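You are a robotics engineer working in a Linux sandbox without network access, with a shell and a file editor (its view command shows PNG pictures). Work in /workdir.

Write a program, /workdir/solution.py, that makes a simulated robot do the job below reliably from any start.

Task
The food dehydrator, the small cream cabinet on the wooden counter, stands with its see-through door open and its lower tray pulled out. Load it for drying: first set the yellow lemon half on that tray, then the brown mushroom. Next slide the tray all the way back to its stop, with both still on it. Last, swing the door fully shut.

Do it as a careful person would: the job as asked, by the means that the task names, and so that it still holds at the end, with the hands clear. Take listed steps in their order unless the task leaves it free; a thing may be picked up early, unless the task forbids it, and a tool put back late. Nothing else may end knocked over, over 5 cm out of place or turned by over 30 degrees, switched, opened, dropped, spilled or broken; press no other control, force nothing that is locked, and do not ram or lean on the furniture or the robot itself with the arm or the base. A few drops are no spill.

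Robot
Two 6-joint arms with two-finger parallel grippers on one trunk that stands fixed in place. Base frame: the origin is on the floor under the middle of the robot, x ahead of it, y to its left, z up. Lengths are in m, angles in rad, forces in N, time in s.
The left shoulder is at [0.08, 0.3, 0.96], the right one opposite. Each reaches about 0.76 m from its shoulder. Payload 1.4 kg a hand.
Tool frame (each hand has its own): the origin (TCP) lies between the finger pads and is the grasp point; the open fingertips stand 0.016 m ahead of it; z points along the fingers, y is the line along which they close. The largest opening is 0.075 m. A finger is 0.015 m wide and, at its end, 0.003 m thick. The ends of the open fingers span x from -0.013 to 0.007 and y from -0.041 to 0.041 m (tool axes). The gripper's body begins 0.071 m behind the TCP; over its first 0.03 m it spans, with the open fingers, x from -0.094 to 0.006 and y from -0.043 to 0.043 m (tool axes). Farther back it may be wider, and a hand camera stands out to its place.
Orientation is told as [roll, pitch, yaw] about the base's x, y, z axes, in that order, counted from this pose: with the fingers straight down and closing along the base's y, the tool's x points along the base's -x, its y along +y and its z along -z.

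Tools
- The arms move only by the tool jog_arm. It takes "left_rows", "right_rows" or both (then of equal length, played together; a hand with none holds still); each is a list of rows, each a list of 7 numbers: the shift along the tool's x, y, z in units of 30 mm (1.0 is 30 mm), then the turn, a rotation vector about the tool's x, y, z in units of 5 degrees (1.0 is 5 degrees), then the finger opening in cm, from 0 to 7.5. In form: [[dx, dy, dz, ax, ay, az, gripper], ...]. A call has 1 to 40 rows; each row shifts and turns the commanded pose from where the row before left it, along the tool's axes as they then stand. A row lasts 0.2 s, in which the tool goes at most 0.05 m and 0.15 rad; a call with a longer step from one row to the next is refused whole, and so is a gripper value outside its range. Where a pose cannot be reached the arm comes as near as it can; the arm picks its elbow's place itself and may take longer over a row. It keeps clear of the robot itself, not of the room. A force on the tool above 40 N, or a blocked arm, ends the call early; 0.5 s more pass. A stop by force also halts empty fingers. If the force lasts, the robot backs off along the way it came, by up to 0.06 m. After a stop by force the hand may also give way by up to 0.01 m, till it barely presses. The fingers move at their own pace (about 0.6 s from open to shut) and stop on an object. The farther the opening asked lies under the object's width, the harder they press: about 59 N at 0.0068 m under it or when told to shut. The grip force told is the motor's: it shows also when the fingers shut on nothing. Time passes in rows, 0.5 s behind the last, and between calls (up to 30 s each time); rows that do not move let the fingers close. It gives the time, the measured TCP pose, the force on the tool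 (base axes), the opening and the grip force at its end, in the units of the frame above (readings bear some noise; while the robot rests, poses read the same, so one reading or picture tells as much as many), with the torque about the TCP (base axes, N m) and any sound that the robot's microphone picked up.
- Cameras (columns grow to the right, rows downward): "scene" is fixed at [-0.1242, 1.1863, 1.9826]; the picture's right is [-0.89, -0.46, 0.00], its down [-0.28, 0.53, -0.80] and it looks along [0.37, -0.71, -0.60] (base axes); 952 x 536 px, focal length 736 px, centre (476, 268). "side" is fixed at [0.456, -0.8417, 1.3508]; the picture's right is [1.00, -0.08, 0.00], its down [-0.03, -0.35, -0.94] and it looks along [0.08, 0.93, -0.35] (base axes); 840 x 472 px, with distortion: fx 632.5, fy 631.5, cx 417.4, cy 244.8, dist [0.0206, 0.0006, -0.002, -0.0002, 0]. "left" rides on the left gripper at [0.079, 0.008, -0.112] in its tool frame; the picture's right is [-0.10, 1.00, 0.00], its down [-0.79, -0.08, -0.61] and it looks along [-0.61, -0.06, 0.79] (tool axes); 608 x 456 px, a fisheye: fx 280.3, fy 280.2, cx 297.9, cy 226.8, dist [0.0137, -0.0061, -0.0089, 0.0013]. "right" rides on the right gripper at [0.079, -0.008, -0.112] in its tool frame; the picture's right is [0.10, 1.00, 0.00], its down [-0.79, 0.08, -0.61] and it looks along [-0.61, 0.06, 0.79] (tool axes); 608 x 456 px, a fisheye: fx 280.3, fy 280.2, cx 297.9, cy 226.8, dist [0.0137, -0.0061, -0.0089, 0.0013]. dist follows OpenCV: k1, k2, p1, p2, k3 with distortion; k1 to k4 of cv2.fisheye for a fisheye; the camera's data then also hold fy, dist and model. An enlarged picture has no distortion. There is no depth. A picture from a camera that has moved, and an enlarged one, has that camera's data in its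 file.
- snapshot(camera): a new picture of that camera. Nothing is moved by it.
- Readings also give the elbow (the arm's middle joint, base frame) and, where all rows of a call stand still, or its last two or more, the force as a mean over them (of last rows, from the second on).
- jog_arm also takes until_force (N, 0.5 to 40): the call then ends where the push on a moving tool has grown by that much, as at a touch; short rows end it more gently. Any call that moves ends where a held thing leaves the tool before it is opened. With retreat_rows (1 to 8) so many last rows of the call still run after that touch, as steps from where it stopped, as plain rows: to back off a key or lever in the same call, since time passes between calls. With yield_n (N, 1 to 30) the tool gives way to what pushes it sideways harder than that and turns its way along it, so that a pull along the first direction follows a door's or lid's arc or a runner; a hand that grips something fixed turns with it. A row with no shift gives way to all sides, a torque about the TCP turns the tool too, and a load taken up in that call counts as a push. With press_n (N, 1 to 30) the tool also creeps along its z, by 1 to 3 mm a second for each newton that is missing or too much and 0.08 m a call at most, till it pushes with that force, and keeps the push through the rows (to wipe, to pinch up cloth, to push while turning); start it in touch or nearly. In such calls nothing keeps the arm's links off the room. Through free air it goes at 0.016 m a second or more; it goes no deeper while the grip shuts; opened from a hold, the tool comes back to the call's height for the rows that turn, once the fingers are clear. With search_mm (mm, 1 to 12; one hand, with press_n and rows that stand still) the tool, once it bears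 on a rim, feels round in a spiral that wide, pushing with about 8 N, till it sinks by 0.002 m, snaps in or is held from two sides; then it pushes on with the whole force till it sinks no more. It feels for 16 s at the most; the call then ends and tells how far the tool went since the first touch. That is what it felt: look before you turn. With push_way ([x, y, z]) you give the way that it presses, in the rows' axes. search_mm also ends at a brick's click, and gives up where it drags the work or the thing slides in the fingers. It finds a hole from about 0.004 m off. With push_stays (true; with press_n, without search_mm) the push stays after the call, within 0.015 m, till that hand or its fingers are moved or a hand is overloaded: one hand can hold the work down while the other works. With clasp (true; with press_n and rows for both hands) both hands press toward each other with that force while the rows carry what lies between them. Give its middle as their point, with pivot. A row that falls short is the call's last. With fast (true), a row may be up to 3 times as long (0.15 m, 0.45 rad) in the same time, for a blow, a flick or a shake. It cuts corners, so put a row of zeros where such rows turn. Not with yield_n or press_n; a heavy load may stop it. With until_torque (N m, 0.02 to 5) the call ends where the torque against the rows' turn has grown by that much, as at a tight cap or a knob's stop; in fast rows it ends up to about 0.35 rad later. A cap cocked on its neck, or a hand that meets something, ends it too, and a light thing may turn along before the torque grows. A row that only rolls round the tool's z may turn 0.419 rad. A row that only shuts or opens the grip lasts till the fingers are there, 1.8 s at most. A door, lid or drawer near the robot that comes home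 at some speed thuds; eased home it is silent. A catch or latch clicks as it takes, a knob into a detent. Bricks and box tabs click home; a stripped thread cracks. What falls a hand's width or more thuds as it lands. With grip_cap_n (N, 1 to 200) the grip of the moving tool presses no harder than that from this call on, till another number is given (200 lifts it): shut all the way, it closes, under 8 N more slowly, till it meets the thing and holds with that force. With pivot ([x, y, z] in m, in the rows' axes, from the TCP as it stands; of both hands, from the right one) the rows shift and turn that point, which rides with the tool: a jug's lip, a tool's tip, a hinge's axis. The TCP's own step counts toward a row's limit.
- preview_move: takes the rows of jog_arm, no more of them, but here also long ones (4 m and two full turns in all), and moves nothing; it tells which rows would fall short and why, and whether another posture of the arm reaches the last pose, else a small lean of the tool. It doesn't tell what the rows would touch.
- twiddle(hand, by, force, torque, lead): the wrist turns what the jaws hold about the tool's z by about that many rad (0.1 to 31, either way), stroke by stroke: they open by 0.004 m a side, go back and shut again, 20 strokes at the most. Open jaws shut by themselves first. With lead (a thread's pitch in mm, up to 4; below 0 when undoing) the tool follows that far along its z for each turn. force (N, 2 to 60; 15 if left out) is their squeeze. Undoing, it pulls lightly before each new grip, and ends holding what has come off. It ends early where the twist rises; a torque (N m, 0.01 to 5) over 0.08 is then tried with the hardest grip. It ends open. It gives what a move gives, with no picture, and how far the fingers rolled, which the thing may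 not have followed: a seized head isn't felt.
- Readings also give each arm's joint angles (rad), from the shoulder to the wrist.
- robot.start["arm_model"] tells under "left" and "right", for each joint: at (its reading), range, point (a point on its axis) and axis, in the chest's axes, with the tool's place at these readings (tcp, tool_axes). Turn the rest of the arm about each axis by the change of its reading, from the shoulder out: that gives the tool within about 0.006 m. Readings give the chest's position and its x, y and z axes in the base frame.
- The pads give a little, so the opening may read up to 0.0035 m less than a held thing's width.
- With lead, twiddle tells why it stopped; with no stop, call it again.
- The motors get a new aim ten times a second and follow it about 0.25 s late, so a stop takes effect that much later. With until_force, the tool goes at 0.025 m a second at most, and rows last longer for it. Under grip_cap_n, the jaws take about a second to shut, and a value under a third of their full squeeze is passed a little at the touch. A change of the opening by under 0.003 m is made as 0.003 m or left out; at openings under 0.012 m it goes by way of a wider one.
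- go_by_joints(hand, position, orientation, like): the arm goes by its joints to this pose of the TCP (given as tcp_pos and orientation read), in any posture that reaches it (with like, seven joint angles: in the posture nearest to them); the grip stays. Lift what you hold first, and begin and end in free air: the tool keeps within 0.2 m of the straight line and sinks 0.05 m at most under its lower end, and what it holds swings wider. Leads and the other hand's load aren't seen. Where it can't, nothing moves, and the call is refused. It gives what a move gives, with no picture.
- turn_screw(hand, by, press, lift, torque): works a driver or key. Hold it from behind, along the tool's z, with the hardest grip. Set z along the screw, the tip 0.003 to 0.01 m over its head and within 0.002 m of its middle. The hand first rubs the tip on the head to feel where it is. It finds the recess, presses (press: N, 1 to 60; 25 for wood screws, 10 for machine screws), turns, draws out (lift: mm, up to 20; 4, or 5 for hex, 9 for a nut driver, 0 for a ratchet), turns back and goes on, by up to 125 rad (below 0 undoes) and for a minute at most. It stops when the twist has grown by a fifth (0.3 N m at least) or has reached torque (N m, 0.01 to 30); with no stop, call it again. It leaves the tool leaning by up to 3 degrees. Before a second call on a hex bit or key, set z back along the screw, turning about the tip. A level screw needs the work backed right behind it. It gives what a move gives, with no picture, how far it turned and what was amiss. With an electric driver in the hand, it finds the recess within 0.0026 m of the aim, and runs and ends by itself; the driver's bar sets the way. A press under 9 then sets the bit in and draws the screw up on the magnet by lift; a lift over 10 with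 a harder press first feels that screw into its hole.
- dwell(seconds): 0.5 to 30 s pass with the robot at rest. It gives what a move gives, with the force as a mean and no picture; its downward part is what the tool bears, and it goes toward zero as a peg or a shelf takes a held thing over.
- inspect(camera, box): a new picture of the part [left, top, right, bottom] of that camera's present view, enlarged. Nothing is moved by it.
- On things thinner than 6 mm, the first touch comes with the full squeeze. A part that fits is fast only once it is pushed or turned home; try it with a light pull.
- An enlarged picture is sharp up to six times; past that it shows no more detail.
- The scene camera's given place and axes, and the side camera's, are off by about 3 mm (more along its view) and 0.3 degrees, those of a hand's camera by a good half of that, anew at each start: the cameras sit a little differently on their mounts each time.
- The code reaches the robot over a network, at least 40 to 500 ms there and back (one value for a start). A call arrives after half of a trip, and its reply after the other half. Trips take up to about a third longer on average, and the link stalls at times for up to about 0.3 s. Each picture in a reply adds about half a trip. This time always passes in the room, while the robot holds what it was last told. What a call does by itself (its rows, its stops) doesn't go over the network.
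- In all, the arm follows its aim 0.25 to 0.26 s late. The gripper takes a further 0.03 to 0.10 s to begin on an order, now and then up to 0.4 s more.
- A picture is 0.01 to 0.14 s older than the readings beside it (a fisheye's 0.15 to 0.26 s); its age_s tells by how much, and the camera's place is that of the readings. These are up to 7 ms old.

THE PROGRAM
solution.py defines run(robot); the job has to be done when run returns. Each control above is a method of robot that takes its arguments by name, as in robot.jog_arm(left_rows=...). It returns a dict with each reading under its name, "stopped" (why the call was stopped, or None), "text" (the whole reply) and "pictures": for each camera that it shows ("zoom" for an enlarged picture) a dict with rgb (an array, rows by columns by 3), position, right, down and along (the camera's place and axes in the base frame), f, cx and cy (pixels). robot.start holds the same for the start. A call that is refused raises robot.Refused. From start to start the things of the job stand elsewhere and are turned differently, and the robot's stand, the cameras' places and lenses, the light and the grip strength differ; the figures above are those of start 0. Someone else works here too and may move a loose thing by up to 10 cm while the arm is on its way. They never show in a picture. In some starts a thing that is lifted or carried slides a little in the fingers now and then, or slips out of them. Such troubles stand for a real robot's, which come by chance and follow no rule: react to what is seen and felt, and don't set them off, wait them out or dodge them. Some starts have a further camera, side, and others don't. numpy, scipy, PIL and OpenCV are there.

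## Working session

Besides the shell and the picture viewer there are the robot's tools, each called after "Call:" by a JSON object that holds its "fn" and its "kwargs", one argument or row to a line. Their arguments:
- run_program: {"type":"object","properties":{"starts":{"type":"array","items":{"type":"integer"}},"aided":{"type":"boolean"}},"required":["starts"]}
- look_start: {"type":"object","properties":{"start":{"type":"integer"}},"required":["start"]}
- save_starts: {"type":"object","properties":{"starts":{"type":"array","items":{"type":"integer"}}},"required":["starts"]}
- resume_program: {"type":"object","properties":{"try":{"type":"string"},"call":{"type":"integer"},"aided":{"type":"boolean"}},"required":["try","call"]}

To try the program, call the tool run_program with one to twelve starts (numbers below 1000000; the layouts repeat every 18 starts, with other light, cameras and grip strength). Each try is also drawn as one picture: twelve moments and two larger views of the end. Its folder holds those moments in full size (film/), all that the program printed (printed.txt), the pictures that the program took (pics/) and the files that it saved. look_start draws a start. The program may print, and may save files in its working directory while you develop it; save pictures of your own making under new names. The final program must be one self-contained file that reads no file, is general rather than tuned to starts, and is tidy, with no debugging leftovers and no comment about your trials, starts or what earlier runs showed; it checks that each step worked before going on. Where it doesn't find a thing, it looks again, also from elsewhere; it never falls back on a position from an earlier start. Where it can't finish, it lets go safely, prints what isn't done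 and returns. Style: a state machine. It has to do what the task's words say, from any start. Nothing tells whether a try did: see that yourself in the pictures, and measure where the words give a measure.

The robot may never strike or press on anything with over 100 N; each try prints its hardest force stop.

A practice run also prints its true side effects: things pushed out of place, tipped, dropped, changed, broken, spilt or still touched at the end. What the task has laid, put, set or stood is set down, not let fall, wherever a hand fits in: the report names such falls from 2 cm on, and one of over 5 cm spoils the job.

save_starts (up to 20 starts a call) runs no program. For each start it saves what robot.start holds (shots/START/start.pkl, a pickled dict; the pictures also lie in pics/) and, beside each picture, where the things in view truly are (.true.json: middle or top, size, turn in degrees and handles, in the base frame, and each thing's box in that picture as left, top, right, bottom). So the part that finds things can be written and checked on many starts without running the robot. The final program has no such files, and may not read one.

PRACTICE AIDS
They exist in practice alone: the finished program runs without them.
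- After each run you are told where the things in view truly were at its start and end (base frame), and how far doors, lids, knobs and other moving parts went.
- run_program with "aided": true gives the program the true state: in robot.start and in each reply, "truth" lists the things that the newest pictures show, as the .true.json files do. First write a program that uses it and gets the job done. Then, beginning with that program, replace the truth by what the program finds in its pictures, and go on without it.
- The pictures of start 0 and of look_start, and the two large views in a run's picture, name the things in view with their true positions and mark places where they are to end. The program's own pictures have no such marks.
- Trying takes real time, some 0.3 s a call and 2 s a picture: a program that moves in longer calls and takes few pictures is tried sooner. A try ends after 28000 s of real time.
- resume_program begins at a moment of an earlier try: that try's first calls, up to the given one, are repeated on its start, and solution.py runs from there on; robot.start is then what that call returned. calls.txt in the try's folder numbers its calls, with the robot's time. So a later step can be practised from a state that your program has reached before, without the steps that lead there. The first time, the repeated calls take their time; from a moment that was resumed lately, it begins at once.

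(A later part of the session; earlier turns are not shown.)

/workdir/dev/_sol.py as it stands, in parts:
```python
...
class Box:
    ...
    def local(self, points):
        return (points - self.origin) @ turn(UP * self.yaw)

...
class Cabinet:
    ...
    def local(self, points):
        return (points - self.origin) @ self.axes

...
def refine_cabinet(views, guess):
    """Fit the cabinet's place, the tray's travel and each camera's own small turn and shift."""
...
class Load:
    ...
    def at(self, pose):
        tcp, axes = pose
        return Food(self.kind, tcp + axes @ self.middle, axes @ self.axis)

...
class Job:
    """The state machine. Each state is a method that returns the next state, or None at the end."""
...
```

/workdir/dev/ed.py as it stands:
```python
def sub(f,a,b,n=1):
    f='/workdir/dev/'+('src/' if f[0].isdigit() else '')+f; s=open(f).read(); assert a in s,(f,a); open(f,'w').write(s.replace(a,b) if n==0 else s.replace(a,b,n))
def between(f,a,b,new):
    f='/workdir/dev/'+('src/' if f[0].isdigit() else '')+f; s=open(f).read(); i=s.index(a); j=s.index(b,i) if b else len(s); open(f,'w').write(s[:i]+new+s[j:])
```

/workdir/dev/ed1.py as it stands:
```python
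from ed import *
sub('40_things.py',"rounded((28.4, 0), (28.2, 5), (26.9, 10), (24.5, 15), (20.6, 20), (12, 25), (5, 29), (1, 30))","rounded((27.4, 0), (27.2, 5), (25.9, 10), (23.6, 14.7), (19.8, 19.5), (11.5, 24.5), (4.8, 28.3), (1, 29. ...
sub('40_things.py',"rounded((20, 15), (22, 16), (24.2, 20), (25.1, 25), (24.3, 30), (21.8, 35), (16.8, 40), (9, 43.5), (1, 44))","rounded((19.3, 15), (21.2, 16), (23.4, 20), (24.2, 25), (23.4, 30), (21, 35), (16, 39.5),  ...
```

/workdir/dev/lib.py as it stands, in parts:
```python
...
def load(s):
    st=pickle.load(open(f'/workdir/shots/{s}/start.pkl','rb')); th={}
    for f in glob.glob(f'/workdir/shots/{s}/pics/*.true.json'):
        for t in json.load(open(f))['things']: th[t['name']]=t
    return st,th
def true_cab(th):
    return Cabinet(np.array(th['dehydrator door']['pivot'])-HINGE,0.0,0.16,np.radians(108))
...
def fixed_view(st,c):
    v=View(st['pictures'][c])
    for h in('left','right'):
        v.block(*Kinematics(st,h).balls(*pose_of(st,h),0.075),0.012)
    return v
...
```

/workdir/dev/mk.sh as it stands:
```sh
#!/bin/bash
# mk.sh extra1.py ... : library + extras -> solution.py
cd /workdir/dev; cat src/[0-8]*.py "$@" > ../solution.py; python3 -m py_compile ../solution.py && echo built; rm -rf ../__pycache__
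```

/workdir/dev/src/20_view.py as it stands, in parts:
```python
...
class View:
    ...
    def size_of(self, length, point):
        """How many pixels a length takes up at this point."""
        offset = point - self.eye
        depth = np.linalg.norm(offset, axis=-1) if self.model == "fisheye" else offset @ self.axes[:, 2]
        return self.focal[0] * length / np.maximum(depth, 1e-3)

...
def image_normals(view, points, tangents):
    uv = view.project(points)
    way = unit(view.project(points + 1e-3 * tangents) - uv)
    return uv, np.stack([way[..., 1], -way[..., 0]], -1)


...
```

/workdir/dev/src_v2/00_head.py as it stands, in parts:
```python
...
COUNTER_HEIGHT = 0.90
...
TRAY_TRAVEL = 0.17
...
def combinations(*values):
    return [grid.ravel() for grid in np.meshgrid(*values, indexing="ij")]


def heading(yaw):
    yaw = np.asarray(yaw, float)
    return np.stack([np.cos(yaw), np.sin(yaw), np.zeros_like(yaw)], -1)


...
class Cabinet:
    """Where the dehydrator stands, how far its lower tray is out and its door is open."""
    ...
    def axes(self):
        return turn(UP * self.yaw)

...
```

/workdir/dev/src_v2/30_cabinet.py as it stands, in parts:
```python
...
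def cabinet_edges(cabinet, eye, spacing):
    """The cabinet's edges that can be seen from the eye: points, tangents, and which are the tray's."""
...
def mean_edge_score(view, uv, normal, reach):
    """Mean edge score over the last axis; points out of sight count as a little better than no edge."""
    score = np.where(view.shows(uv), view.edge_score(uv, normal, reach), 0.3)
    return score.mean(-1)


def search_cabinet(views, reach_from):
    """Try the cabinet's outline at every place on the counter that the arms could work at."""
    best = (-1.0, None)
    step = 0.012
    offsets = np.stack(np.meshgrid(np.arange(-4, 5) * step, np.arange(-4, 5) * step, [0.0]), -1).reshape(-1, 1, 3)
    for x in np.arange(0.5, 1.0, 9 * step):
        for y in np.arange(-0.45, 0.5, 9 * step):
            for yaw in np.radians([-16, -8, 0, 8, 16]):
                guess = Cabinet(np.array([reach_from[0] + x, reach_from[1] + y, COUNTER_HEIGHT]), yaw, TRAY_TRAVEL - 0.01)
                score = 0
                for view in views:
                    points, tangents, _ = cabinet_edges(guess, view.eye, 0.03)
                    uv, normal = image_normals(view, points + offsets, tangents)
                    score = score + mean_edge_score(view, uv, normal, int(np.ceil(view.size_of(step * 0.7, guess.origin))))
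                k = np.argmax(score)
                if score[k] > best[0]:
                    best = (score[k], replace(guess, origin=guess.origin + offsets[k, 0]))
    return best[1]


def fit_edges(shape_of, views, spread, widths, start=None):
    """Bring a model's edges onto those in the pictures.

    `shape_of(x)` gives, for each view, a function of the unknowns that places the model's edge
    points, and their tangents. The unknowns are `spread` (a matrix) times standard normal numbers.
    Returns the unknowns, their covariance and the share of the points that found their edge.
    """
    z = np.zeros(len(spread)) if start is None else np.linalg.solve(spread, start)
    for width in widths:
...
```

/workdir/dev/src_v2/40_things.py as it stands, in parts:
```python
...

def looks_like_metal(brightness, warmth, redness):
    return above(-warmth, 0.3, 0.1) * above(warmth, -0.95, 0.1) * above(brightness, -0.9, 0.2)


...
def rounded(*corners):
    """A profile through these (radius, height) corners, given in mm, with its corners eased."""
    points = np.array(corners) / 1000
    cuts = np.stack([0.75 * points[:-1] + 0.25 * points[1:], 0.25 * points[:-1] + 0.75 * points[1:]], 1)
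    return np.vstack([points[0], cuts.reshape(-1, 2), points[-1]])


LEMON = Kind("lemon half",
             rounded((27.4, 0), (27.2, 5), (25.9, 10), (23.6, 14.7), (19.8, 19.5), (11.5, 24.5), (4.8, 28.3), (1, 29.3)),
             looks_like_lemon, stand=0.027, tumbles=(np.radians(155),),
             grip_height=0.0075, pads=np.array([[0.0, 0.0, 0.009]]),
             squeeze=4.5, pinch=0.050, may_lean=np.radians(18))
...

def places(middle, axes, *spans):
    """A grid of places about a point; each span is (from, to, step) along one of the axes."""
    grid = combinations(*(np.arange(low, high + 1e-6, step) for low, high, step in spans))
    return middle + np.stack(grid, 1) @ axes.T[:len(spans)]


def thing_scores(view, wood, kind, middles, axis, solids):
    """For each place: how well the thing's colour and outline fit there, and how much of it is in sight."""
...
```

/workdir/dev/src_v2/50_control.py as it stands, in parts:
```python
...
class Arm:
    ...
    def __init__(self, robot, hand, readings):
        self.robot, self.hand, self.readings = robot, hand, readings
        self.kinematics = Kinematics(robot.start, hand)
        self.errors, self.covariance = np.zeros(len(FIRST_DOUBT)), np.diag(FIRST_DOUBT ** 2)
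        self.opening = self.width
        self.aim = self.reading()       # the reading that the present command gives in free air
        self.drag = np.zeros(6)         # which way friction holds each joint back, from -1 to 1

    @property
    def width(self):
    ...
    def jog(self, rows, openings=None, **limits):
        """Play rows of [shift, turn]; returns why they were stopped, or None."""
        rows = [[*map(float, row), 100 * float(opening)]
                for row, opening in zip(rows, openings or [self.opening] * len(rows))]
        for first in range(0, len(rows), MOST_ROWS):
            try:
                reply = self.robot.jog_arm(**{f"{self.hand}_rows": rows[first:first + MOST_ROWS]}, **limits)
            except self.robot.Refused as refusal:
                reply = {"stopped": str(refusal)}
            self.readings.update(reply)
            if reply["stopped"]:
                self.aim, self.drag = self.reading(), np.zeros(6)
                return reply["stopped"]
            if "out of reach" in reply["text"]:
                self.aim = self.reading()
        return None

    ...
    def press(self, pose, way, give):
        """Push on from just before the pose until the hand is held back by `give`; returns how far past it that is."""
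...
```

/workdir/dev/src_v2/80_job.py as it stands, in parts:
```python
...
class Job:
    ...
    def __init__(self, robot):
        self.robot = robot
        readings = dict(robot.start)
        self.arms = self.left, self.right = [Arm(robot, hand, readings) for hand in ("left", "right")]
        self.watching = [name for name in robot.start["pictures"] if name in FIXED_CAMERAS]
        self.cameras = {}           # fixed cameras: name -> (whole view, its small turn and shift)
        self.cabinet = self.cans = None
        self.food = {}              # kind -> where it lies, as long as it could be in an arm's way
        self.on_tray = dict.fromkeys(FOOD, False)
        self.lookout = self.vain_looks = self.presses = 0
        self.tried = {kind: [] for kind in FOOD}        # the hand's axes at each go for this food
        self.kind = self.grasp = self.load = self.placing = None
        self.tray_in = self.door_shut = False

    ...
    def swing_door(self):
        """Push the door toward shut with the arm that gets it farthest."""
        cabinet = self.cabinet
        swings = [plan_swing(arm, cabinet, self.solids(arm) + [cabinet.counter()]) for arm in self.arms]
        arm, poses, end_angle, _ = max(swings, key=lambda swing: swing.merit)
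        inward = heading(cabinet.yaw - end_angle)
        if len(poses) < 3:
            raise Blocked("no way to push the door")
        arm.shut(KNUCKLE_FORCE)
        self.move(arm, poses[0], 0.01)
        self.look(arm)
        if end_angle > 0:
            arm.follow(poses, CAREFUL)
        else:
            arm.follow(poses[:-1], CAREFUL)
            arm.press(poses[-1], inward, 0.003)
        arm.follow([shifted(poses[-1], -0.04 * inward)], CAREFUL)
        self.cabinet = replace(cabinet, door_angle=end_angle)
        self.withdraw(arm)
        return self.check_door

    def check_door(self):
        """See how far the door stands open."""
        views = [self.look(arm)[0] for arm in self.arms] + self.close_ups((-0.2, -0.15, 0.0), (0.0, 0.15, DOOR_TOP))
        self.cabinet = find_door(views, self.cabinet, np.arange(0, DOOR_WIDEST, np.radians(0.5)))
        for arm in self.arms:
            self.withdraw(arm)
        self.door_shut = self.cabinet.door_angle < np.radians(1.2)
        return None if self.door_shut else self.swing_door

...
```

```bash
cd /workdir/dev; python - <<'EOF'
from ed import *
sub('50_control.py',"""        self.drag = np.zeros(6)         # which way friction holds each joint back, from -1 to 1
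""","""        self.drag = np.zeros(6)         # which way friction holds each joint back, from -1 to 1
        self.clicks = 0                 # how many were heard while it moved
""")
sub('50_control.py',"""            self.readings.update(reply)
""","""            self.readings.update(reply)
            self.clicks += "click" in str(reply.get("heard"))
""")
sub('80_job.py',"self.lookout = self.vain_looks = self.presses = 0","self.lookout = self.vain_looks = self.tray_presses = self.door_presses = 0")
sub('80_job.py',"self.presses","self.tray_presses",0)
sub('80_job.py',"""            arm.press(poses[-1], inward, 0.003)
""","""            arm.press(poses[-1], inward, 0.003)
            self.door_presses += 1
""")
sub('80_job.py','''"""See how far the door stands open."""''','''"""See how far the door stands open. If its catch wasn't heard, it is pressed once more."""''')
sub('80_job.py',"""        self.door_shut = self.cabinet.door_angle < np.radians(1.2)
""","""        latched = self.left.clicks or self.right.clicks or self.door_presses > 1
        self.door_shut = bool(latched) and self.cabinet.door_angle < np.radians(1.2)
""")
between('30_cabinet.py',"def search_cabinet","def fit_edges",'''def search_cabinet(views, reach_from):
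    """Try the cabinet's outline at every place on the counter that the arms could work at."""
    step, options = 0.012, []
    offsets = places(np.zeros(3), np.eye(3), *[(-4 * step, 4 * step, step)] * 2)[:, None]
    for x, y, yaw in product(np.arange(0.5, 1.0, 9 * step), np.arange(-0.45, 0.5, 9 * step), range(-16, 17, 8)):
        origin = np.array([reach_from[0] + x, reach_from[1] + y, COUNTER_HEIGHT])
        guess, score = Cabinet(origin, np.radians(yaw), TRAY_TRAVEL - 0.01), 0
        for view in views:
            points, tangents, _ = cabinet_edges(guess, view.eye, 0.03)
            uv, normal = image_normals(view, points + offsets, tangents)
            score = score + mean_edge_score(view, uv, normal, int(np.ceil(view.size_of(0.7 * step, origin))))
        options.append((score.max(), replace(guess, origin=origin + offsets[np.argmax(score), 0])))
    return max(options, key=lambda option: option[0])[1]


''')
PL='''def places(middle, axes, *spans):
    """A grid of places about a point; each span is (from, to, step) along one of the axes."""
    grid = combinations(*(np.arange(low, high + 1e-6, step) for low, high, step in spans))
    return middle + np.stack(grid, 1) @ axes.T[:len(spans)]


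'''
sub('40_things.py',PL,'')
sub('00_head.py','def heading(yaw):',PL+'def heading(yaw):')
sub('40_things.py',"""             rounded((27.4, 0), (27.2, 5), (25.9, 10), (23.6, 14.7), (19.8, 19.5), (11.5, 24.5), (4.8, 28.3), (1, 29.3)),
""","""             rounded((27.4, 0), (27.2, 5), (25.9, 10), (23.6, 14.7),
                     (19.8, 19.5), (11.5, 24.5), (4.8, 28.3), (1, 29.3)),
""")
sub('40_things.py',"def looks_like_metal(brightness, warmth, redness):","def looks_like_metal(brightness, warmth, _redness):")
EOF
awk 'length>120{print FILENAME": "FNR": "length}' src/*.py; timeout 500 python smoke.py 014_start1 | tail -8; python t_119.py | head -2
python - <<'EOF'
import sys; sys.path.insert(0,'/workdir/dev')
from lib import *
for s in range(18):
    st,th=load(s); print(s,sorted(st['pictures']),end='; ')
EOF
```

```text
recover -> carry 0.0s 321 MB
carry -> set_down 4.0s 321 MB
set_down -> survey 0.1s 321 MB
push_tray -> locate 5.3s 362 MB
swing_door -> check_door 4.9s 362 MB
check_door -> swing_door 1.4s 362 MB
Not done: tray slid in, door shut
give_up -> None 0.0s 362 MB
Cabinet(origin=array([ 0.6658, -0.0185,  0.8998]), yaw=np.float64(0.0026386936041462613), tray_out=np.float64(0.16074554187205917), door_angle=np.float64(1.9198621771937625)) 0.8571428571428571
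cab 171 MB 2.5
0 ['left', 'right', 'scene', 'side']; 1 ['left', 'right', 'scene', 'side']; 2 ['left', 'right', 'scene', 'side']; 3 ['left', 'right', 'scene', 'side']; 4 ['left', 'right', 'scene', 'side']; 5 ['left', 'right', 'scene', 'side']; 6 ['left', 'right', 'scene', 'side']; 7 ['left', 'right', 'scene', 'side']; 8 ['left', 'right', 'scene', 'side']; 9 ['left', 'right', 'scene', 'side']; 10 ['left', 'right', 'scene', 'side']; 11 ['left', 'right', 'scene', 'side']; 12 ['left', 'right', 'scene', 'side']; 13 ['left', 'right', 'scene', 'side']; 14 ['left', 'right', 'scene', 'side']; 15 ['left', 'right', 'scene', 'side']; 16 ['left', 'right', 'scene', 'side']; 17 ['left', 'right', 'scene', 'side']; Traceback (most recent call last):
  File "/workdir/dev/t_119.py", line 13, in <module>
    cab=find_tray(zs,cab); mem('tray')
                           ~~~^^^^^^^^
  File "/workdir/dev/t_119.py", line 7, in mem
    def mem(t): print(t, resource.getrusage(resource.RUSAGE_SELF).ru_maxrss//1024,'MB', round(time.time()-t0,1),flush=True)
                ~~~~~^^^^^^^^^^^^^^^^^^^^^^^^^^^^^^^^^^^^^^^^^^^^^^^^^^^^^^^^^^^^^^^^^^^^^^^^^^^^^^^^^^^^^^^^^^^^^^^^^^^^^^
BrokenPipeError: [Errno 32] Broken pipe
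Exception ignored on flushing sys.stdout:
BrokenPipeError: [Errno 32] Broken pipe
```

```bash
cd /workdir; for d in runs/0*_start*; do [ -f $d/pics/000_scene.png ] && [ ! -f $d/pics/000_side.png ] && echo -n "$d "; done; echo; ls shots; grep -l -i "side" dev/t_*.py
```

```text
0
1
10
11
12
13
14
15
16
17
2
3
4
5
6
7
8
9
dev/t_119.py
dev/t_cab.py
dev/t_col.py
dev/t_hyst.py
dev/t_prof.py
dev/t_sag.py
dev/t_spot2.py
dev/t_spot3.py
dev/t_things.py
```

Call:
{"fn": "save_starts", "kwargs": {
  "starts": [200,301,1002,5003,77004,123456,999999,424242]
}}

```text
shots/200: start.pkl, pics/000_scene.true.json, pics/000_right.true.json, pics/000_left.true.json, pics/000_side.true.json
shots/301: start.pkl, pics/000_scene.true.json, pics/000_right.true.json, pics/000_left.true.json, pics/000_side.true.json
shots/1002: start.pkl, pics/000_scene.true.json, pics/000_right.true.json, pics/000_left.true.json, pics/000_side.true.json
shots/5003: start.pkl, pics/000_scene.true.json, pics/000_right.true.json, pics/000_left.true.json, pics/000_side.true.json
shots/77004: start.pkl, pics/000_scene.true.json, pics/000_right.true.json, pics/000_left.true.json, pics/000_side.true.json
shots/123456: start.pkl, pics/000_scene.true.json, pics/000_right.true.json, pics/000_left.true.json, pics/000_side.true.json
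shots/999999: start.pkl, pics/000_scene.true.json, pics/000_right.true.json, pics/000_left.true.json, pics/000_side.true.json
shots/424242: start.pkl, pics/000_scene.true.json, pics/000_right.true.json, pics/000_left.true.json, pics/000_side.true.json
```

```bash
cd /workdir/dev; cat > t_noside.py <<'EOF'
from lib import *
S=list(range(18))+[200, 301, 1002, 5003, 77004, 123456, 999999, 424242]
for s in S:
    st,th=load(s); T=true_cab(th)
    v=[fixed_view(st,'scene')]
    g=search_cabinet(v,st['chest position']); cab,err,share=refine_cabinet(v,g)
    loc=lambda n:(T.local(np.array(th[n]['centre']))[:2]*1000).round().astype(int).tolist() if n in th else None
    cans=[loc(n) for n in th if 'can' in n.split()]
    print(s,s%18,'cab',T.origin[:2].round(3),'err',((cab.origin-T.origin)*1000).round(0),round(np.degrees(cab.yaw),1),'sh',round(share,2),'L',loc('lemon half'),'M',loc('mushroom'),cans,'eye',np.round(st['pictures']['scene']['position'],2))
EOF
python t_noside.py
```

```text
0 0 cab [0.72 0.03] err [-1.  7. -0.] 0.3 sh 0.82 L [-132, -164] M [-36, -312] [[-120, -426], [-110, -511]] eye [-0.12  1.19  1.98]
1 1 cab [ 0.77 -0.02] err [-4. 10. -0.] 0.5 sh 0.85 L [-72, -156] M [-180, -178] [[-120, -323], [-110, -408]] eye [0.51 0.72 2.03]
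2 2 cab [0.72 0.03] err [-6. -7. -0.] -0.4 sh 0.88 L [-74, -348] M [-197, -433] [[-120, -505], [-110, -590]] eye [-0.03 -0.53  1.67]
3 3 cab [ 0.72 -0.02] err [ 2.  6. -0.] 0.7 sh 0.85 L [-169, -140] M [-194, -267] [[-120, -327], [-110, -412]] eye [-0.09  1.13  2.04]
4 4 cab [0.72 0.03] err [ 2. -5. -0.] 0.0 sh 0.83 L [-140, -300] M [-36, -316] [[-120, -500], [-110, -585]] eye [0.05 0.62 2.03]
5 5 cab [0.72 0.13] err [-3.  7.  0.] 0.4 sh 0.86 L [-104, -209] M [-152, -378] [[-120, -465], [-110, -550]] eye [0.03 1.25 2.07]
6 6 cab [0.67 0.03] err [-1.  0. -0.] 0.2 sh 0.81 L [-135, -252] M [-73, -360] [[-120, -507], [-110, -592]] eye [0.32 0.63 1.67]
7 7 cab [ 0.72 -0.07] err [-4. -5.  0.] -0.0 sh 0.86 L [-92, -260] M [-189, -421] [[-120, -530], [-110, -615]] eye [ 0.12 -0.64  1.72]
8 8 cab [ 0.72 -0.02] err [-10.   0.  -0.] -0.1 sh 0.78 L [-140, -65] M [-189, -276] [[-175, -365], [-165, -450]] eye [0.46 0.56 1.71]
9 9 cab [0.67 0.08] err [-8. -6. -0.] 0.1 sh 0.83 L [-46, -403] M [-192, -424] [[-120, -508], [-110, -593]] eye [0.5  0.64 1.72]
10 10 cab [0.67 0.03] err [-1. -6. -0.] 0.1 sh 0.81 L [-143, -294] M [-41, -382] [[-120, -484], [-110, -569]] eye [0.11 0.47 1.74]
11 11 cab [ 0.67 -0.02] err [-8.  1. -0.] 0.2 sh 0.78 L [-170, -60] M [-83, -156] [[-120, -259], [-110, -344], [-130, -674]] eye [0.08 0.44 1.69]
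12 12 cab [0.72 0.03] err [-6.  2.  0.] -0.3 sh 0.85 L [-167, -323] M [-37, -348] [[-120, -520], [-110, -605]] eye [0.51 0.75 2.06]
13 13 cab [0.67 0.08] err [ 1.  1. -0.] -0.0 sh 0.79 L [-62, -276] M [-49, -405] [[-120, -481], [-110, -566]] eye [0.19 0.68 1.6 ]
14 14 cab [0.72 0.03] err [-2.  4. -0.] 0.1 sh 0.87 L [-186, -335] M [-67, -389] [[-120, -516], [-110, -601]] eye [0.18 0.42 1.81]
15 15 cab [0.72 0.03] err [-5.  3. -0.] 0.3 sh 0.8 L [-37, -199] M [-71, -335] [[-120, -417], [-110, -502]] eye [0.08 0.5  1.65]
16 16 cab [ 0.77 -0.02] err [-1.  1.  0.] 0.3 sh 0.79 L [-176, -218] M [-146, -374] [[-120, -502], [-110, -587]] eye [0.44 0.64 1.62]
17 17 cab [ 0.72 -0.02] err [-2.  0. -0.] 1.1 sh 0.81 L [-80, -259] M [-39, -499] [[-120, -533], [-110, -618]] eye [0.49 0.63 1.65]
200 2 cab [0.72 0.03] err [-3.  4.  0.] -0.1 sh 0.79 L [-74, -348] M [-197, -433] [[-120, -505], [-110, -590]] eye [0.55 0.56 1.77]
301 13 cab [0.67 0.08] err [-16.   8.  -0.] -0.2 sh 0.84 L [-62, -276] M [-49, -405] [[-120, -481], [-110, -566]] eye [-0.02  0.8   1.91]
1002 12 cab [0.72 0.03] err [-2.  8.  0.] -0.2 sh 0.79 L [-167, -323] M [-37, -348] [[-120, -520], [-110, -605]] eye [0.59 0.49 1.81]
5003 17 cab [ 0.72 -0.02] err [-6.  4.  0.] 0.1 sh 0.82 L [-80, -259] M [-39, -499] [[-120, -533], [-110, -618]] eye [0.3  0.66 1.57]
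77004 0 cab [0.72 0.03] err [ 0.  0. -0.] 0.2 sh 0.78 L [-132, -164] M [-36, -312] [[-120, -426], [-110, -511]] eye [0.31 0.69 1.57]
123456 12 cab [0.72 0.03] err [-10.   2.  -0.] 0.2 sh 0.84 L [-167, -323] M [-37, -348] [[-120, -520], [-110, -605]] eye [0.05 1.13 2.15]
999999 9 cab [0.67 0.08] err [-3. -1. -0.] 0.3 sh 0.8 L [-46, -403] M [-192, -424] [[-120, -508], [-110, -593]] eye [0.36 0.68 1.67]
424242 0 cab [0.72 0.03] err [-3. -2. -0.] -0.1 sh 0.8 L [-132, -164] M [-36, -312] [[-120, -426], [-110, -511]] eye [0.3  0.53 1.74]
```

```bash
cd /workdir/dev; cat > x_noside.py <<'EOF'


# ---- dev: ignore the side camera; on some starts go through look_around first
_init0=Job.__init__; _locate0=Job.locate
def _init(s,robot):
    _init0(s,robot); s.watching=['scene']; s._force=robot.start['pictures']['scene']['position'][0]>0.3
def _locate(self):
    if self._force:
        self._force=False; return self.look_around
    return _locate0(self)
Job.__init__=_init; Job.locate=_locate
EOF
./mk.sh x_dev.py x_noside.py
```

```text
built
```

Call:
{"fn": "run_program", "kwargs": {
  "starts": [126,127,128,131,133,134,135,137,143]
}}

```text
start 126: the program ran to its end; ended at 267 s after 109 calls; force stops 0; side effects: none; picture: runs/025_start126/film.png
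truly, at the start (base frame, m): lemon half middle [0.588, -0.134, 0.915], turned -30.0 degrees; lower dehydrator tray mesh top [0.69, 0.03, 0.943], turned -90.0 degrees; mushroom middle [0.684, -0.282, 0.922], turned -33.0 degrees; lower dehydrator tray middle [0.687, 0.03, 0.943], slid to 0.16 (shut 0.0, open 0.17); dehydrator door middle [0.576, 0.211, 1.0], turned to 108.0 degrees (shut 0.0, open 110.0); empty ginger ale can middle [0.6, -0.396, 0.944], turned -90.0 degrees; tumble dryer start button middle [0.501, 0.415, 0.76], slid to -0.0 (shut 0.0, open 0.002); empty lemonade can middle [0.61, -0.481, 0.944], turned -90.0 degrees; rechargeable battery middle [0.68, -0.611, 0.907], turned -90.0 degrees; tumble dryer program dial middle [0.493, 0.675, 0.776], turned to 0.0 degrees (shut 0.0, open 315.0)
truly, at the end (base frame, m): lemon half middle [0.802, 0.058, 0.959], turned -5.0 degrees; mushroom middle [0.783, -0.051, 0.966], turned 4.0 degrees; lower dehydrator tray middle [0.847, 0.03, 0.943], slid to 0.0 (shut 0.0, open 0.17); dehydrator door middle [0.714, 0.025, 1.0], turned to 0.0 degrees (shut 0.0, open 110.0); dehydrator dial middle [0.709, -0.06, 1.13], turned to 0.0 degrees (shut 0.0, open 180.0); empty ginger ale can middle [0.6, -0.396, 0.944], turned -90.0 degrees; tumble dryer start button middle [0.501, 0.415, 0.76], slid to -0.0 (shut 0.0, open 0.002); tumble dryer power button middle [0.501, 0.52, 0.76], slid to -0.0 (shut 0.0, open 0.002); upper dehydrator tray middle [0.847, 0.03, 1.018], slid to 0.0 (shut 0.0, open 0.17); empty lemonade can middle [0.61, -0.481, 0.944], turned -90.0 degrees; food dehydrator middle [0.85, 0.03, 1.03], turned -90.0 degrees
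truly, parts that move: lower dehydrator tray slides from 0 (shut) to 170 (open) mm: 160 at the start, 0 to 160 on the way, 0 at the end; dehydrator door turns from 0 (shut) to 110 (open) degrees: 108 at the start, 0 to 108 on the way, 0 at the end; tumble dryer start button slides from 0 (shut) to 2 (open) mm: -0 at the start, -0 to -0 on the way, -0 at the end; tumble dryer program dial turns from 0 (shut) to 315 (open) degrees: 0 at the start, 0 to 0 on the way, 0 at the end; dehydrator dial turns from 0 (shut) to 180 (open) degrees: 0 at the start, 0 to 0 on the way, 0 at the end; tumble dryer power button slides from 0 (shut) to 2 (open) mm: -0 at the start, -0 to -0 on the way, -0 at the end; upper dehydrator tray slides from 0 (shut) to 170 (open) mm: 0 at the start, 0 to 0 on the way, 0 at the end; clothes peg jaw turns from 0 (shut) to 14 (open) degrees: -0 at the start, -0 to -0 on the way, -0 at the end

start 127: the program ran to its end; ended at 242 s after 111 calls; force stops 0; side effects: none; picture: runs/025_start127/film.png
truly, at the start (base frame, m): lemon half middle [0.698, -0.176, 0.915], turned 33.0 degrees; lower dehydrator tray mesh top [0.74, -0.02, 0.943], turned -90.0 degrees; mushroom middle [0.59, -0.198, 0.922], turned 121.0 degrees; lower dehydrator tray middle [0.737, -0.02, 0.943], slid to 0.16 (shut 0.0, open 0.17); dehydrator door middle [0.626, 0.161, 1.0], turned to 108.0 degrees (shut 0.0, open 110.0); tumble dryer start button middle [0.551, 0.365, 0.76], slid to -0.0 (shut 0.0, open 0.002); tumble dryer power button middle [0.551, 0.47, 0.76], slid to -0.0 (shut 0.0, open 0.002); empty ginger ale can middle [0.65, -0.343, 0.944], turned -90.0 degrees; empty lemonade can middle [0.66, -0.428, 0.944], turned -90.0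 degrees; tumble dryer program dial middle [0.543, 0.625, 0.776], turned to 0.0 degrees (shut 0.0, open 315.0); rechargeable battery middle [0.73, -0.558, 0.907], turned -90.0 degrees
truly, at the end (base frame, m): lemon half middle [0.849, -0.015, 0.959], turned 16.0 degrees; mushroom middle [0.83, -0.106, 0.966], turned 127.0 degrees; lower dehydrator tray middle [0.897, -0.02, 0.943], slid to 0.0 (shut 0.0, open 0.17); dehydrator door middle [0.765, -0.025, 1.0], turned to 0.0 degrees (shut 0.0, open 110.0); empty ginger ale can middle [0.65, -0.343, 0.944], turned -90.0 degrees; dehydrator dial middle [0.759, -0.11, 1.13], turned to 0.0 degrees (shut 0.0, open 180.0); empty lemonade can middle [0.66, -0.428, 0.944], turned -90.0 degrees; tumble dryer start button middle [0.551, 0.365, 0.76], slid to -0.0 (shut 0.0, open 0.002); upper dehydrator tray middle [0.897, -0.02, 1.018], slid to 0.0 (shut 0.0, open 0.17); food dehydrator middle [0.9, -0.02, 1.03], turned -90.0 degrees; tumble dryer power button middle [0.551, 0.47, 0.76], slid to -0.0 (shut 0.0, open 0.002)
truly, parts that move: lower dehydrator tray slides from 0 (shut) to 170 (open) mm: 160 at the start, -0 to 160 on the way, 0 at the end; dehydrator door turns from 0 (shut) to 110 (open) degrees: 108 at the start, -0 to 108 on the way, 0 at the end; tumble dryer start button slides from 0 (shut) to 2 (open) mm: -0 at the start, -0 to -0 on the way, -0 at the end; tumble dryer power button slides from 0 (shut) to 2 (open) mm: -0 at the start, -0 to -0 on the way, -0 at the end; tumble dryer program dial turns from 0 (shut) to 315 (open) degrees: 0 at the start, 0 to 0 on the way, 0 at the end; dehydrator dial turns from 0 (shut) to 180 (open) degrees: 0 at the start, 0 to 0 on the way, 0 at the end; upper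 dehydrator tray slides from 0 (shut) to 170 (open) mm: 0 at the start, 0 to 0 on the way, 0 at the end; can crusher lever turns from 0 (shut) to 104 (open) degrees: -0 at the start, -0 to -0 on the way, -0 at the end

start 128: the program ran to its end; ended at 281 s after 128 calls; force stops 0; side effects: none; picture: runs/025_start128/film.png
truly, at the start (base frame, m): lemon half middle [0.646, -0.318, 0.915], turned 23.0 degrees; lower dehydrator tray mesh top [0.69, 0.03, 0.943], turned -90.0 degrees; mushroom middle [0.523, -0.403, 0.922], turned 171.0 degrees; lower dehydrator tray middle [0.687, 0.03, 0.943], slid to 0.16 (shut 0.0, open 0.17); dehydrator door middle [0.576, 0.211, 1.0], turned to 108.0 degrees (shut 0.0, open 110.0); tumble dryer start button middle [0.501, 0.415, 0.76], slid to -0.0 (shut 0.0, open 0.002); empty ginger ale can middle [0.6, -0.475, 0.944], turned -90.0 degrees; tumble dryer power button middle [0.501, 0.52, 0.76], slid to -0.0 (shut 0.0, open 0.002); empty lemonade can middle [0.61, -0.56, 0.944], turned -90.0 degrees; tumble dryer program dial middle [0.493, 0.675, 0.776], turned to 0.0 degrees (shut 0.0, open 315.0)
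truly, at the end (base frame, m): lemon half middle [0.799, 0.065, 0.959], turned 58.0 degrees; mushroom middle [0.762, -0.008, 0.967], turned -139.0 degrees; lower dehydrator tray middle [0.847, 0.03, 0.943], slid to 0.0 (shut 0.0, open 0.17); dehydrator door middle [0.715, 0.025, 1.0], turned to 0.0 degrees (shut 0.0, open 110.0); dehydrator dial middle [0.709, -0.06, 1.13], turned to 0.0 degrees (shut 0.0, open 180.0); tumble dryer start button middle [0.501, 0.415, 0.76], slid to -0.0 (shut 0.0, open 0.002); upper dehydrator tray middle [0.847, 0.03, 1.018], slid to 0.0 (shut 0.0, open 0.17); empty ginger ale can middle [0.6, -0.475, 0.944], turned -90.0 degrees; food dehydrator middle [0.85, 0.03, 1.03], turned -90.0 degrees; tumble dryer power button middle [0.501, 0.52, 0.76], slid to -0.0 (shut 0.0, open 0.002)
truly, parts that move: lower dehydrator tray slides from 0 (shut) to 170 (open) mm: 160 at the start, -0 to 160 on the way, 0 at the end; dehydrator door turns from 0 (shut) to 110 (open) degrees: 108 at the start, 0 to 108 on the way, 0 at the end; tumble dryer start button slides from 0 (shut) to 2 (open) mm: -0 at the start, -0 to -0 on the way, -0 at the end; tumble dryer power button slides from 0 (shut) to 2 (open) mm: -0 at the start, -0 to -0 on the way, -0 at the end; tumble dryer program dial turns from 0 (shut) to 315 (open) degrees: 0 at the start, 0 to 0 on the way, 0 at the end; dehydrator dial turns from 0 (shut) to 180 (open) degrees: 0 at the start, 0 to 0 on the way, 0 at the end; charger switch turns from -7 (shut) to 7 (open) degrees: -7 at the start, -7 to -7 on the way, -7 at the end; left charger contact slides from 0 (shut) to 7 (open) mm: -0 at the start, -0 to -0 on the way, -0 at the end

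start 131: the program ran to its end; ended at 233 s after 102 calls; force stops 0; side effects: none; picture: runs/025_start131/film.png
truly, at the start (base frame, m): lemon half middle [0.616, -0.079, 0.915], turned 55.0 degrees; lower dehydrator tray mesh top [0.69, 0.13, 0.943], turned -90.0 degrees; mushroom middle [0.568, -0.248, 0.922], turned 50.0 degrees; lower dehydrator tray middle [0.687, 0.13, 0.943], slid to 0.16 (shut 0.0, open 0.17); dehydrator door middle [0.576, 0.311, 1.0], turned to 108.0 degrees (shut 0.0, open 110.0); empty ginger ale can middle [0.6, -0.335, 0.944], turned -90.0 degrees; empty lemonade can middle [0.61, -0.42, 0.944], turned -90.0 degrees; tumble dryer start button middle [0.501, 0.515, 0.76], slid to -0.0 (shut 0.0, open 0.002); rechargeable battery middle [0.68, -0.55, 0.907], turned -90.0 degrees; tumble dryer power button middle [0.501, 0.62, 0.76], slid to -0.0 (shut 0.0, open 0.002); rechargeable battery middle [0.692, -0.59, 0.907], turned -81.0 degrees; rechargeable battery middle [0.68, -0.63, 0.907], turned -72.0 degrees
truly, at the end (base frame, m): lemon half middle [0.802, 0.103, 0.959], turned 68.0 degrees; mushroom middle [0.781, 0.049, 0.966], turned 89.0 degrees; lower dehydrator tray middle [0.847, 0.13, 0.943], slid to 0.0 (shut 0.0, open 0.17); dehydrator door middle [0.715, 0.125, 1.0], turned to 0.0 degrees (shut 0.0, open 110.0); dehydrator dial middle [0.709, 0.04, 1.13], turned to 0.0 degrees (shut 0.0, open 180.0); tumble dryer start button middle [0.501, 0.515, 0.76], slid to -0.0 (shut 0.0, open 0.002); empty ginger ale can middle [0.6, -0.335, 0.944], turned -90.0 degrees; tumble dryer power button middle [0.501, 0.62, 0.76], slid to -0.0 (shut 0.0, open 0.002); upper dehydrator tray middle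 [0.847, 0.13, 1.018], slid to 0.0 (shut 0.0, open 0.17); food dehydrator middle [0.85, 0.13, 1.03], turned -90.0 degrees
truly, parts that move: lower dehydrator tray slides from 0 (shut) to 170 (open) mm: 160 at the start, -0 to 160 on the way, 0 at the end; dehydrator door turns from 0 (shut) to 110 (open) degrees: 108 at the start, 0 to 108 on the way, 0 at the end; tumble dryer start button slides from 0 (shut) to 2 (open) mm: -0 at the start, -0 to -0 on the way, -0 at the end; tumble dryer power button slides from 0 (shut) to 2 (open) mm: -0 at the start, -0 to -0 on the way, -0 at the end; dehydrator dial turns from 0 (shut) to 180 (open) degrees: 0 at the start, 0 to 0 on the way, 0 at the end; upper dehydrator tray slides from 0 (shut) to 170 (open) mm: 0 at the start, 0 to 0 on the way, 0 at the end; charger switch turns from -7 (shut) to 7 (open) degrees: -7 at the start, -7 to -7 on the way, -7 at the end; left charger contact slides from 0 (shut) to 7 (open) mm: -0 at the start, -0 to -0 on the way, -0 at the end

start 133: the program ran to its end; ended at 240 s after 97 calls; force stops 0; side effects: none; picture: runs/025_start133/film.png
truly, at the start (base frame, m): lemon half middle [0.628, -0.33, 0.915], turned 144.0 degrees; lower dehydrator tray mesh top [0.69, -0.07, 0.943], turned -90.0 degrees; mushroom middle [0.531, -0.491, 0.922], turned 59.0 degrees; lower dehydrator tray middle [0.687, -0.07, 0.943], slid to 0.16 (shut 0.0, open 0.17); dehydrator door middle [0.576, 0.111, 1.0], turned to 108.0 degrees (shut 0.0, open 110.0); tumble dryer start button middle [0.501, 0.315, 0.76], slid to -0.0 (shut 0.0, open 0.002); tumble dryer power button middle [0.501, 0.42, 0.76], slid to -0.0 (shut 0.0, open 0.002); tumble dryer program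 dial middle [0.493, 0.575, 0.776], turned to 0.0 degrees (shut 0.0, open 315.0); empty ginger ale can middle [0.6, -0.6, 0.944], turned -90.0 degrees; dehydrator dial middle [0.709, -0.16, 1.13], turned to 0.0 degrees (shut 0.0, open 180.0); empty lemonade can middle [0.61, -0.685, 0.944], turned -90.0 degrees
truly, at the end (base frame, m): lemon half middle [0.802, -0.135, 0.959], turned -173.0 degrees; mushroom middle [0.827, 0.003, 0.967], turned 120.0 degrees; lower dehydrator tray middle [0.847, -0.07, 0.943], slid to 0.0 (shut 0.0, open 0.17); dehydrator door middle [0.714, -0.075, 1.0], turned to 0.0 degrees (shut 0.0, open 110.0); dehydrator dial middle [0.709, -0.16, 1.13], turned to 0.0 degrees (shut 0.0, open 180.0); tumble dryer start button middle [0.501, 0.315, 0.76], slid to -0.0 (shut 0.0, open 0.002); upper dehydrator tray middle [0.847, -0.07, 1.018], slid to 0.0 (shut 0.0, open 0.17); food dehydrator middle [0.85, -0.07, 1.03], turned -90.0 degrees; tumble dryer power button middle [0.501, 0.42, 0.76], slid to -0.0 (shut 0.0, open 0.002)
truly, parts that move: lower dehydrator tray slides from 0 (shut) to 170 (open) mm: 160 at the start, -0 to 160 on the way, 0 at the end; dehydrator door turns from 0 (shut) to 110 (open) degrees: 108 at the start, 0 to 108 on the way, 0 at the end; tumble dryer start button slides from 0 (shut) to 2 (open) mm: -0 at the start, -0 to -0 on the way, -0 at the end; tumble dryer power button slides from 0 (shut) to 2 (open) mm: -0 at the start, -0 to -0 on the way, -0 at the end; tumble dryer program dial turns from 0 (shut) to 315 (open) degrees: 0 at the start, 0 to 0 on the way, 0 at the end; dehydrator dial turns from 0 (shut) to 180 (open) degrees: 0 at the start, 0 to 0 on the way, 0 at the end; upper dehydrator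 tray slides from 0 (shut) to 170 (open) mm: 0 at the start, 0 to 0 on the way, 0 at the end; clothes peg jaw turns from 0 (shut) to 14 (open) degrees: -0 at the start, -0 to -0 on the way, -0 at the end

start 134: the program ran to its end; ended at 293 s after 122 calls; force stops 0; side effects: none; picture: runs/025_start134/film.png
truly, at the start (base frame, m): lemon half middle [0.58, -0.085, 0.915], turned -12.0 degrees; lower dehydrator tray mesh top [0.69, -0.02, 0.943], turned -90.0 degrees; mushroom middle [0.531, -0.296, 0.922], turned -106.0 degrees; lower dehydrator tray middle [0.687, -0.02, 0.943], slid to 0.16 (shut 0.0, open 0.17); dehydrator door middle [0.576, 0.161, 1.0], turned to 108.0 degrees (shut 0.0, open 110.0); tumble dryer start button middle [0.501, 0.365, 0.76], slid to -0.0 (shut 0.0, open 0.002); empty ginger ale can middle [0.545, -0.385, 0.944], turned -90.0 degrees; tumble dryer power button middle [0.501, 0.47, 0.76], slid to -0.0 (shut 0.0, open 0.002); empty lemonade can middle [0.555, -0.47, 0.944], turned -90.0 degrees; tumble dryer program dial middle [0.493, 0.625, 0.776], turned to 0.0 degrees (shut 0.0, open 315.0); rechargeable battery middle [0.625, -0.6, 0.907], turned -90.0 degrees; rechargeable battery middle [0.637, -0.64, 0.907], turned -81.0 degrees; dehydrator dial middle [0.709, -0.11, 1.13], turned to 0.0 degrees (shut 0.0, open 180.0); rechargeable battery middle [0.625, -0.68, 0.907], turned -72.0 degrees
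truly, at the end (base frame, m): lemon half middle [0.815, 0.011, 0.959], turned 0.0 degrees; mushroom middle [0.81, -0.089, 0.966], turned -87.0 degrees; lower dehydrator tray middle [0.847, -0.02, 0.943], slid to 0.0 (shut 0.0, open 0.17); dehydrator door middle [0.715, -0.025, 1.0], turned to 0.0 degrees (shut 0.0, open 110.0); dehydrator dial middle [0.709, -0.11, 1.13], turned to 0.0 degrees (shut 0.0, open 180.0); empty ginger ale can middle [0.545, -0.385, 0.944], turned -90.0 degrees; empty lemonade can middle [0.555, -0.47, 0.944], turned -90.0 degrees; tumble dryer start button middle [0.501, 0.365, 0.76], slid to -0.0 (shut 0.0, open 0.002); upper dehydrator tray middle [0.847, -0.02, 1.018], slid to 0.0 (shut 0.0, open 0.17); tumble dryer power button middle [0.501, 0.47, 0.76], slid to -0.0 (shut 0.0, open 0.002); food dehydrator middle [0.85, -0.02, 1.03], turned -90.0 degrees
truly, parts that move: lower dehydrator tray slides from 0 (shut) to 170 (open) mm: 160 at the start, -0 to 160 on the way, 0 at the end; dehydrator door turns from 0 (shut) to 110 (open) degrees: 108 at the start, 0 to 108 on the way, 0 at the end; tumble dryer start button slides from 0 (shut) to 2 (open) mm: -0 at the start, -0 to -0 on the way, -0 at the end; tumble dryer power button slides from 0 (shut) to 2 (open) mm: -0 at the start, -0 to -0 on the way, -0 at the end; tumble dryer program dial turns from 0 (shut) to 315 (open) degrees: 0 at the start, 0 to 0 on the way, 0 at the end; dehydrator dial turns from 0 (shut) to 180 (open) degrees: 0 at the start, 0 to 0 on the way, 0 at the end; upper dehydrator tray slides from 0 (shut) to 170 (open) mm: 0 at the start, 0 to 0 on the way, 0 at the end; clothes peg jaw turns from 0 (shut) to 14 (open) degrees: -0 at the start, -0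 to -0 on the way, -0 at the end

start 135: the program ran to its end; ended at 396 s after 168 calls; force stops 0; side effects: none; picture: runs/025_start135/film.png
truly, at the start (base frame, m): lemon half middle [0.624, -0.323, 0.915], turned 114.0 degrees; lower dehydrator tray mesh top [0.64, 0.08, 0.943], turned -90.0 degrees; mushroom middle [0.478, -0.344, 0.922], turned 34.0 degrees; lower dehydrator tray middle [0.637, 0.08, 0.943], slid to 0.16 (shut 0.0, open 0.17); dehydrator door middle [0.526, 0.261, 1.0], turned to 108.0 degrees (shut 0.0, open 110.0); empty ginger ale can middle [0.55, -0.428, 0.944], turned -90.0 degrees; tumble dryer start button middle [0.451, 0.465, 0.76], slid to -0.0 (shut 0.0, open 0.002); empty lemonade can middle [0.56, -0.513, 0.944], turned -90.0 degrees; tumble dryer power button middle [0.451, 0.57, 0.76], slid to -0.0 (shut 0.0, open 0.002)
truly, at the end (base frame, m): lemon half middle [0.772, 0.018, 0.959], turned 160.0 degrees; mushroom middle [0.713, 0.082, 0.964], turned 53.0 degrees; lower dehydrator tray middle [0.797, 0.08, 0.943], slid to 0.0 (shut 0.0, open 0.17); dehydrator door middle [0.665, 0.075, 1.0], turned to 0.0 degrees (shut 0.0, open 110.0); dehydrator dial middle [0.659, -0.01, 1.13], turned to 0.0 degrees (shut 0.0, open 180.0); empty ginger ale can middle [0.55, -0.428, 0.944], turned -90.0 degrees; tumble dryer start button middle [0.451, 0.465, 0.76], slid to -0.0 (shut 0.0, open 0.002); empty lemonade can middle [0.56, -0.513, 0.944], turned -90.0 degrees; tumble dryer power button middle [0.451, 0.57, 0.76], slid to -0.0 (shut 0.0, open 0.002)
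truly, parts that move: lower dehydrator tray slides from 0 (shut) to 170 (open) mm: 160 at the start, -0 to 160 on the way, 0 at the end; dehydrator door turns from 0 (shut) to 110 (open) degrees: 108 at the start, -0 to 108 on the way, 0 at the end; tumble dryer start button slides from 0 (shut) to 2 (open) mm: -0 at the start, -0 to -0 on the way, -0 at the end; tumble dryer power button slides from 0 (shut) to 2 (open) mm: -0 at the start, -0 to -0 on the way, -0 at the end; dehydrator dial turns from 0 (shut) to 180 (open) degrees: 0 at the start, 0 to 0 on the way, 0 at the end; charger switch turns from -7 (shut) to 7 (open) degrees: -7 at the start, -7 to -7 on the way, -7 at the end; left charger contact slides from 0 (shut) to 7 (open) mm: -0 at the start, -0 to -0 on the way, -0 at the end; right charger contact slides from 0 (shut) to 7 (open) mm: -0 at the start, -0 to -0 on the way, -0 at the end
the right arm: stopped in row 10 (right hand): the held thing left the tool; the commanded pose is now the measured one
the right arm: stopped in row 4 (right hand): the held thing left the tool; the commanded pose is now the measured one

start 137: the program ran to its end; ended at 274 s after 117 calls; force stops 0; side effects: none; picture: runs/025_start137/film.png
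truly, at the start (base frame, m): lemon half middle [0.5, -0.08, 0.915], turned 65.0 degrees; lower dehydrator tray mesh top [0.64, -0.02, 0.943], turned -90.0 degrees; mushroom middle [0.587, -0.176, 0.922], turned 76.0 degrees; lower dehydrator tray middle [0.637, -0.02, 0.943], slid to 0.16 (shut 0.0, open 0.17); dehydrator door middle [0.526, 0.161, 1.0], turned to 108.0 degrees (shut 0.0, open 110.0); tumble dryer start button middle [0.451, 0.365, 0.76], slid to -0.0 (shut 0.0, open 0.002); empty ginger ale can middle [0.55, -0.279, 0.944], turned -90.0 degrees; empty lemonade can middle [0.56, -0.364, 0.944], turned -90.0 degrees; tumble dryer power button middle [0.451, 0.47, 0.76], slid to -0.0 (shut 0.0, open 0.002); rechargeable battery middle [0.63, -0.494, 0.907], turned -90.0 degrees; rechargeable battery middle [0.642, -0.534, 0.907], turned -81.0 degrees; tumble dryer program dial middle [0.443, 0.625, 0.776], turned to 0.0 degrees (shut 0.0, open 315.0); rechargeable battery middle [0.63, -0.574, 0.907], turned -72.0 degrees; rechargeable battery middle [0.642, -0.614, 0.907], turned -63.0 degrees; dehydrator dial middle [0.659, -0.11, 1.13], turned to 0.0 degrees (shut 0.0, open 180.0); empty tonic can middle [0.54, -0.694, 0.944], turned 0.0 degrees
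truly, at the end (base frame, m): lemon half middle [0.768, 0.029, 0.959], turned 77.0 degrees; mushroom middle [0.743, -0.088, 0.966], turned 40.0 degrees; lower dehydrator tray middle [0.797, -0.02, 0.943], slid to 0.0 (shut 0.0, open 0.17); dehydrator door middle [0.664, -0.025, 1.0], turned to 0.0 degrees (shut 0.0, open 110.0); empty ginger ale can middle [0.55, -0.279, 0.944], turned -90.0 degrees; dehydrator dial middle [0.659, -0.11, 1.13], turned to 0.0 degrees (shut 0.0, open 180.0); empty lemonade can middle [0.56, -0.364, 0.944], turned -90.0 degrees; tumble dryer start button middle [0.451, 0.365, 0.76], slid to -0.0 (shut 0.0, open 0.002); tumble dryer power button middle [0.451, 0.47, 0.76], slid to -0.0 (shut 0.0, open 0.002); food dehydrator middle [0.8, -0.02, 1.03], turned -90.0 degrees
truly, parts that move: lower dehydrator tray slides from 0 (shut) to 170 (open) mm: 160 at the start, 0 to 160 on the way, 0 at the end; dehydrator door turns from 0 (shut) to 110 (open) degrees: 108 at the start, 0 to 108 on the way, 0 at the end; tumble dryer start button slides from 0 (shut) to 2 (open) mm: -0 at the start, -0 to -0 on the way, -0 at the end; tumble dryer power button slides from 0 (shut) to 2 (open) mm: -0 at the start, -0 to -0 on the way, -0 at the end; tumble dryer program dial turns from 0 (shut) to 315 (open) degrees: 0 at the start, 0 to 0 on the way, 0 at the end; dehydrator dial turns from 0 (shut) to 180 (open) degrees: 0 at the start, 0 to 0 on the way, 0 at the end; upper dehydrator tray slides from 0 (shut) to 170 (open) mm: 0 at the start, 0 to 0 on the way, 0 at the end; clothes peg jaw turns from 0 (shut) to 14 (open) degrees: -0 at the start, -0 to -0 on the way, -0 at the end

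start 143: the program ran to its end; ended at 255 s after 117 calls; force stops 0; side effects: none; picture: runs/025_start143/film.png
truly, at the start (base frame, m): lemon half middle [0.64, -0.279, 0.915], turned -176.0 degrees; lower dehydrator tray mesh top [0.69, -0.02, 0.943], turned -90.0 degrees; mushroom middle [0.681, -0.519, 0.922], turned -163.0 degrees; lower dehydrator tray middle [0.687, -0.02, 0.943], slid to 0.16 (shut 0.0, open 0.17); dehydrator door middle [0.576, 0.161, 1.0], turned to 108.0 degrees (shut 0.0, open 110.0); tumble dryer start button middle [0.501, 0.365, 0.76], slid to -0.0 (shut 0.0, open 0.002); tumble dryer power button middle [0.501, 0.47, 0.76], slid to -0.0 (shut 0.0, open 0.002); empty ginger ale can middle [0.6, -0.553, 0.944], turned -90.0 degrees; tumble dryer program dial middle [0.493, 0.625, 0.776], turned to 0.0 degrees (shut 0.0, open 315.0); empty lemonade can middle [0.61, -0.638, 0.944], turned -90.0 degrees; dehydrator dial middle [0.709, -0.11, 1.13], turned to 0.0 degrees (shut 0.0, open 180.0)
truly, at the end (base frame, m): lemon half middle [0.796, -0.085, 0.959], turned -145.0 degrees; mushroom middle [0.778, 0.006, 0.967], turned -63.0 degrees; lower dehydrator tray middle [0.848, -0.02, 0.943], slid to 0.0 (shut 0.0, open 0.17); dehydrator door middle [0.715, -0.025, 1.0], turned to 0.0 degrees (shut 0.0, open 110.0); dehydrator dial middle [0.71, -0.11, 1.13], turned to 0.0 degrees (shut 0.0, open 180.0); tumble dryer start button middle [0.501, 0.365, 0.76], slid to -0.0 (shut 0.0, open 0.002); upper dehydrator tray middle [0.848, -0.02, 1.018], slid to 0.0 (shut 0.0, open 0.17); food dehydrator middle [0.851, -0.02, 1.03], turned -90.0 degrees; tumble dryer power button middle [0.501, 0.47,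 0.76], slid to -0.0 (shut 0.0, open 0.002)
truly, parts that move: lower dehydrator tray slides from 0 (shut) to 170 (open) mm: 160 at the start, -0 to 160 on the way, 0 at the end; dehydrator door turns from 0 (shut) to 110 (open) degrees: 108 at the start, -0 to 108.1 on the way, 0 at the end; tumble dryer start button slides from 0 (shut) to 2 (open) mm: -0 at the start, -0 to -0 on the way, -0 at the end; tumble dryer power button slides from 0 (shut) to 2 (open) mm: -0 at the start, -0 to -0 on the way, -0 at the end; tumble dryer program dial turns from 0 (shut) to 315 (open) degrees: 0 at the start, 0 to 0 on the way, 0 at the end; dehydrator dial turns from 0 (shut) to 180 (open) degrees: 0 at the start, 0 to 0 on the way, 0 at the end; upper dehydrator tray slides from 0 (shut) to 170 (open) mm: 0 at the start, 0 to 0 on the way, 0 at the end; clothes peg jaw turns from 0 (shut) to 14 (open) degrees: -0 at the start, -0 to -0 on the way, -0 at the end
```

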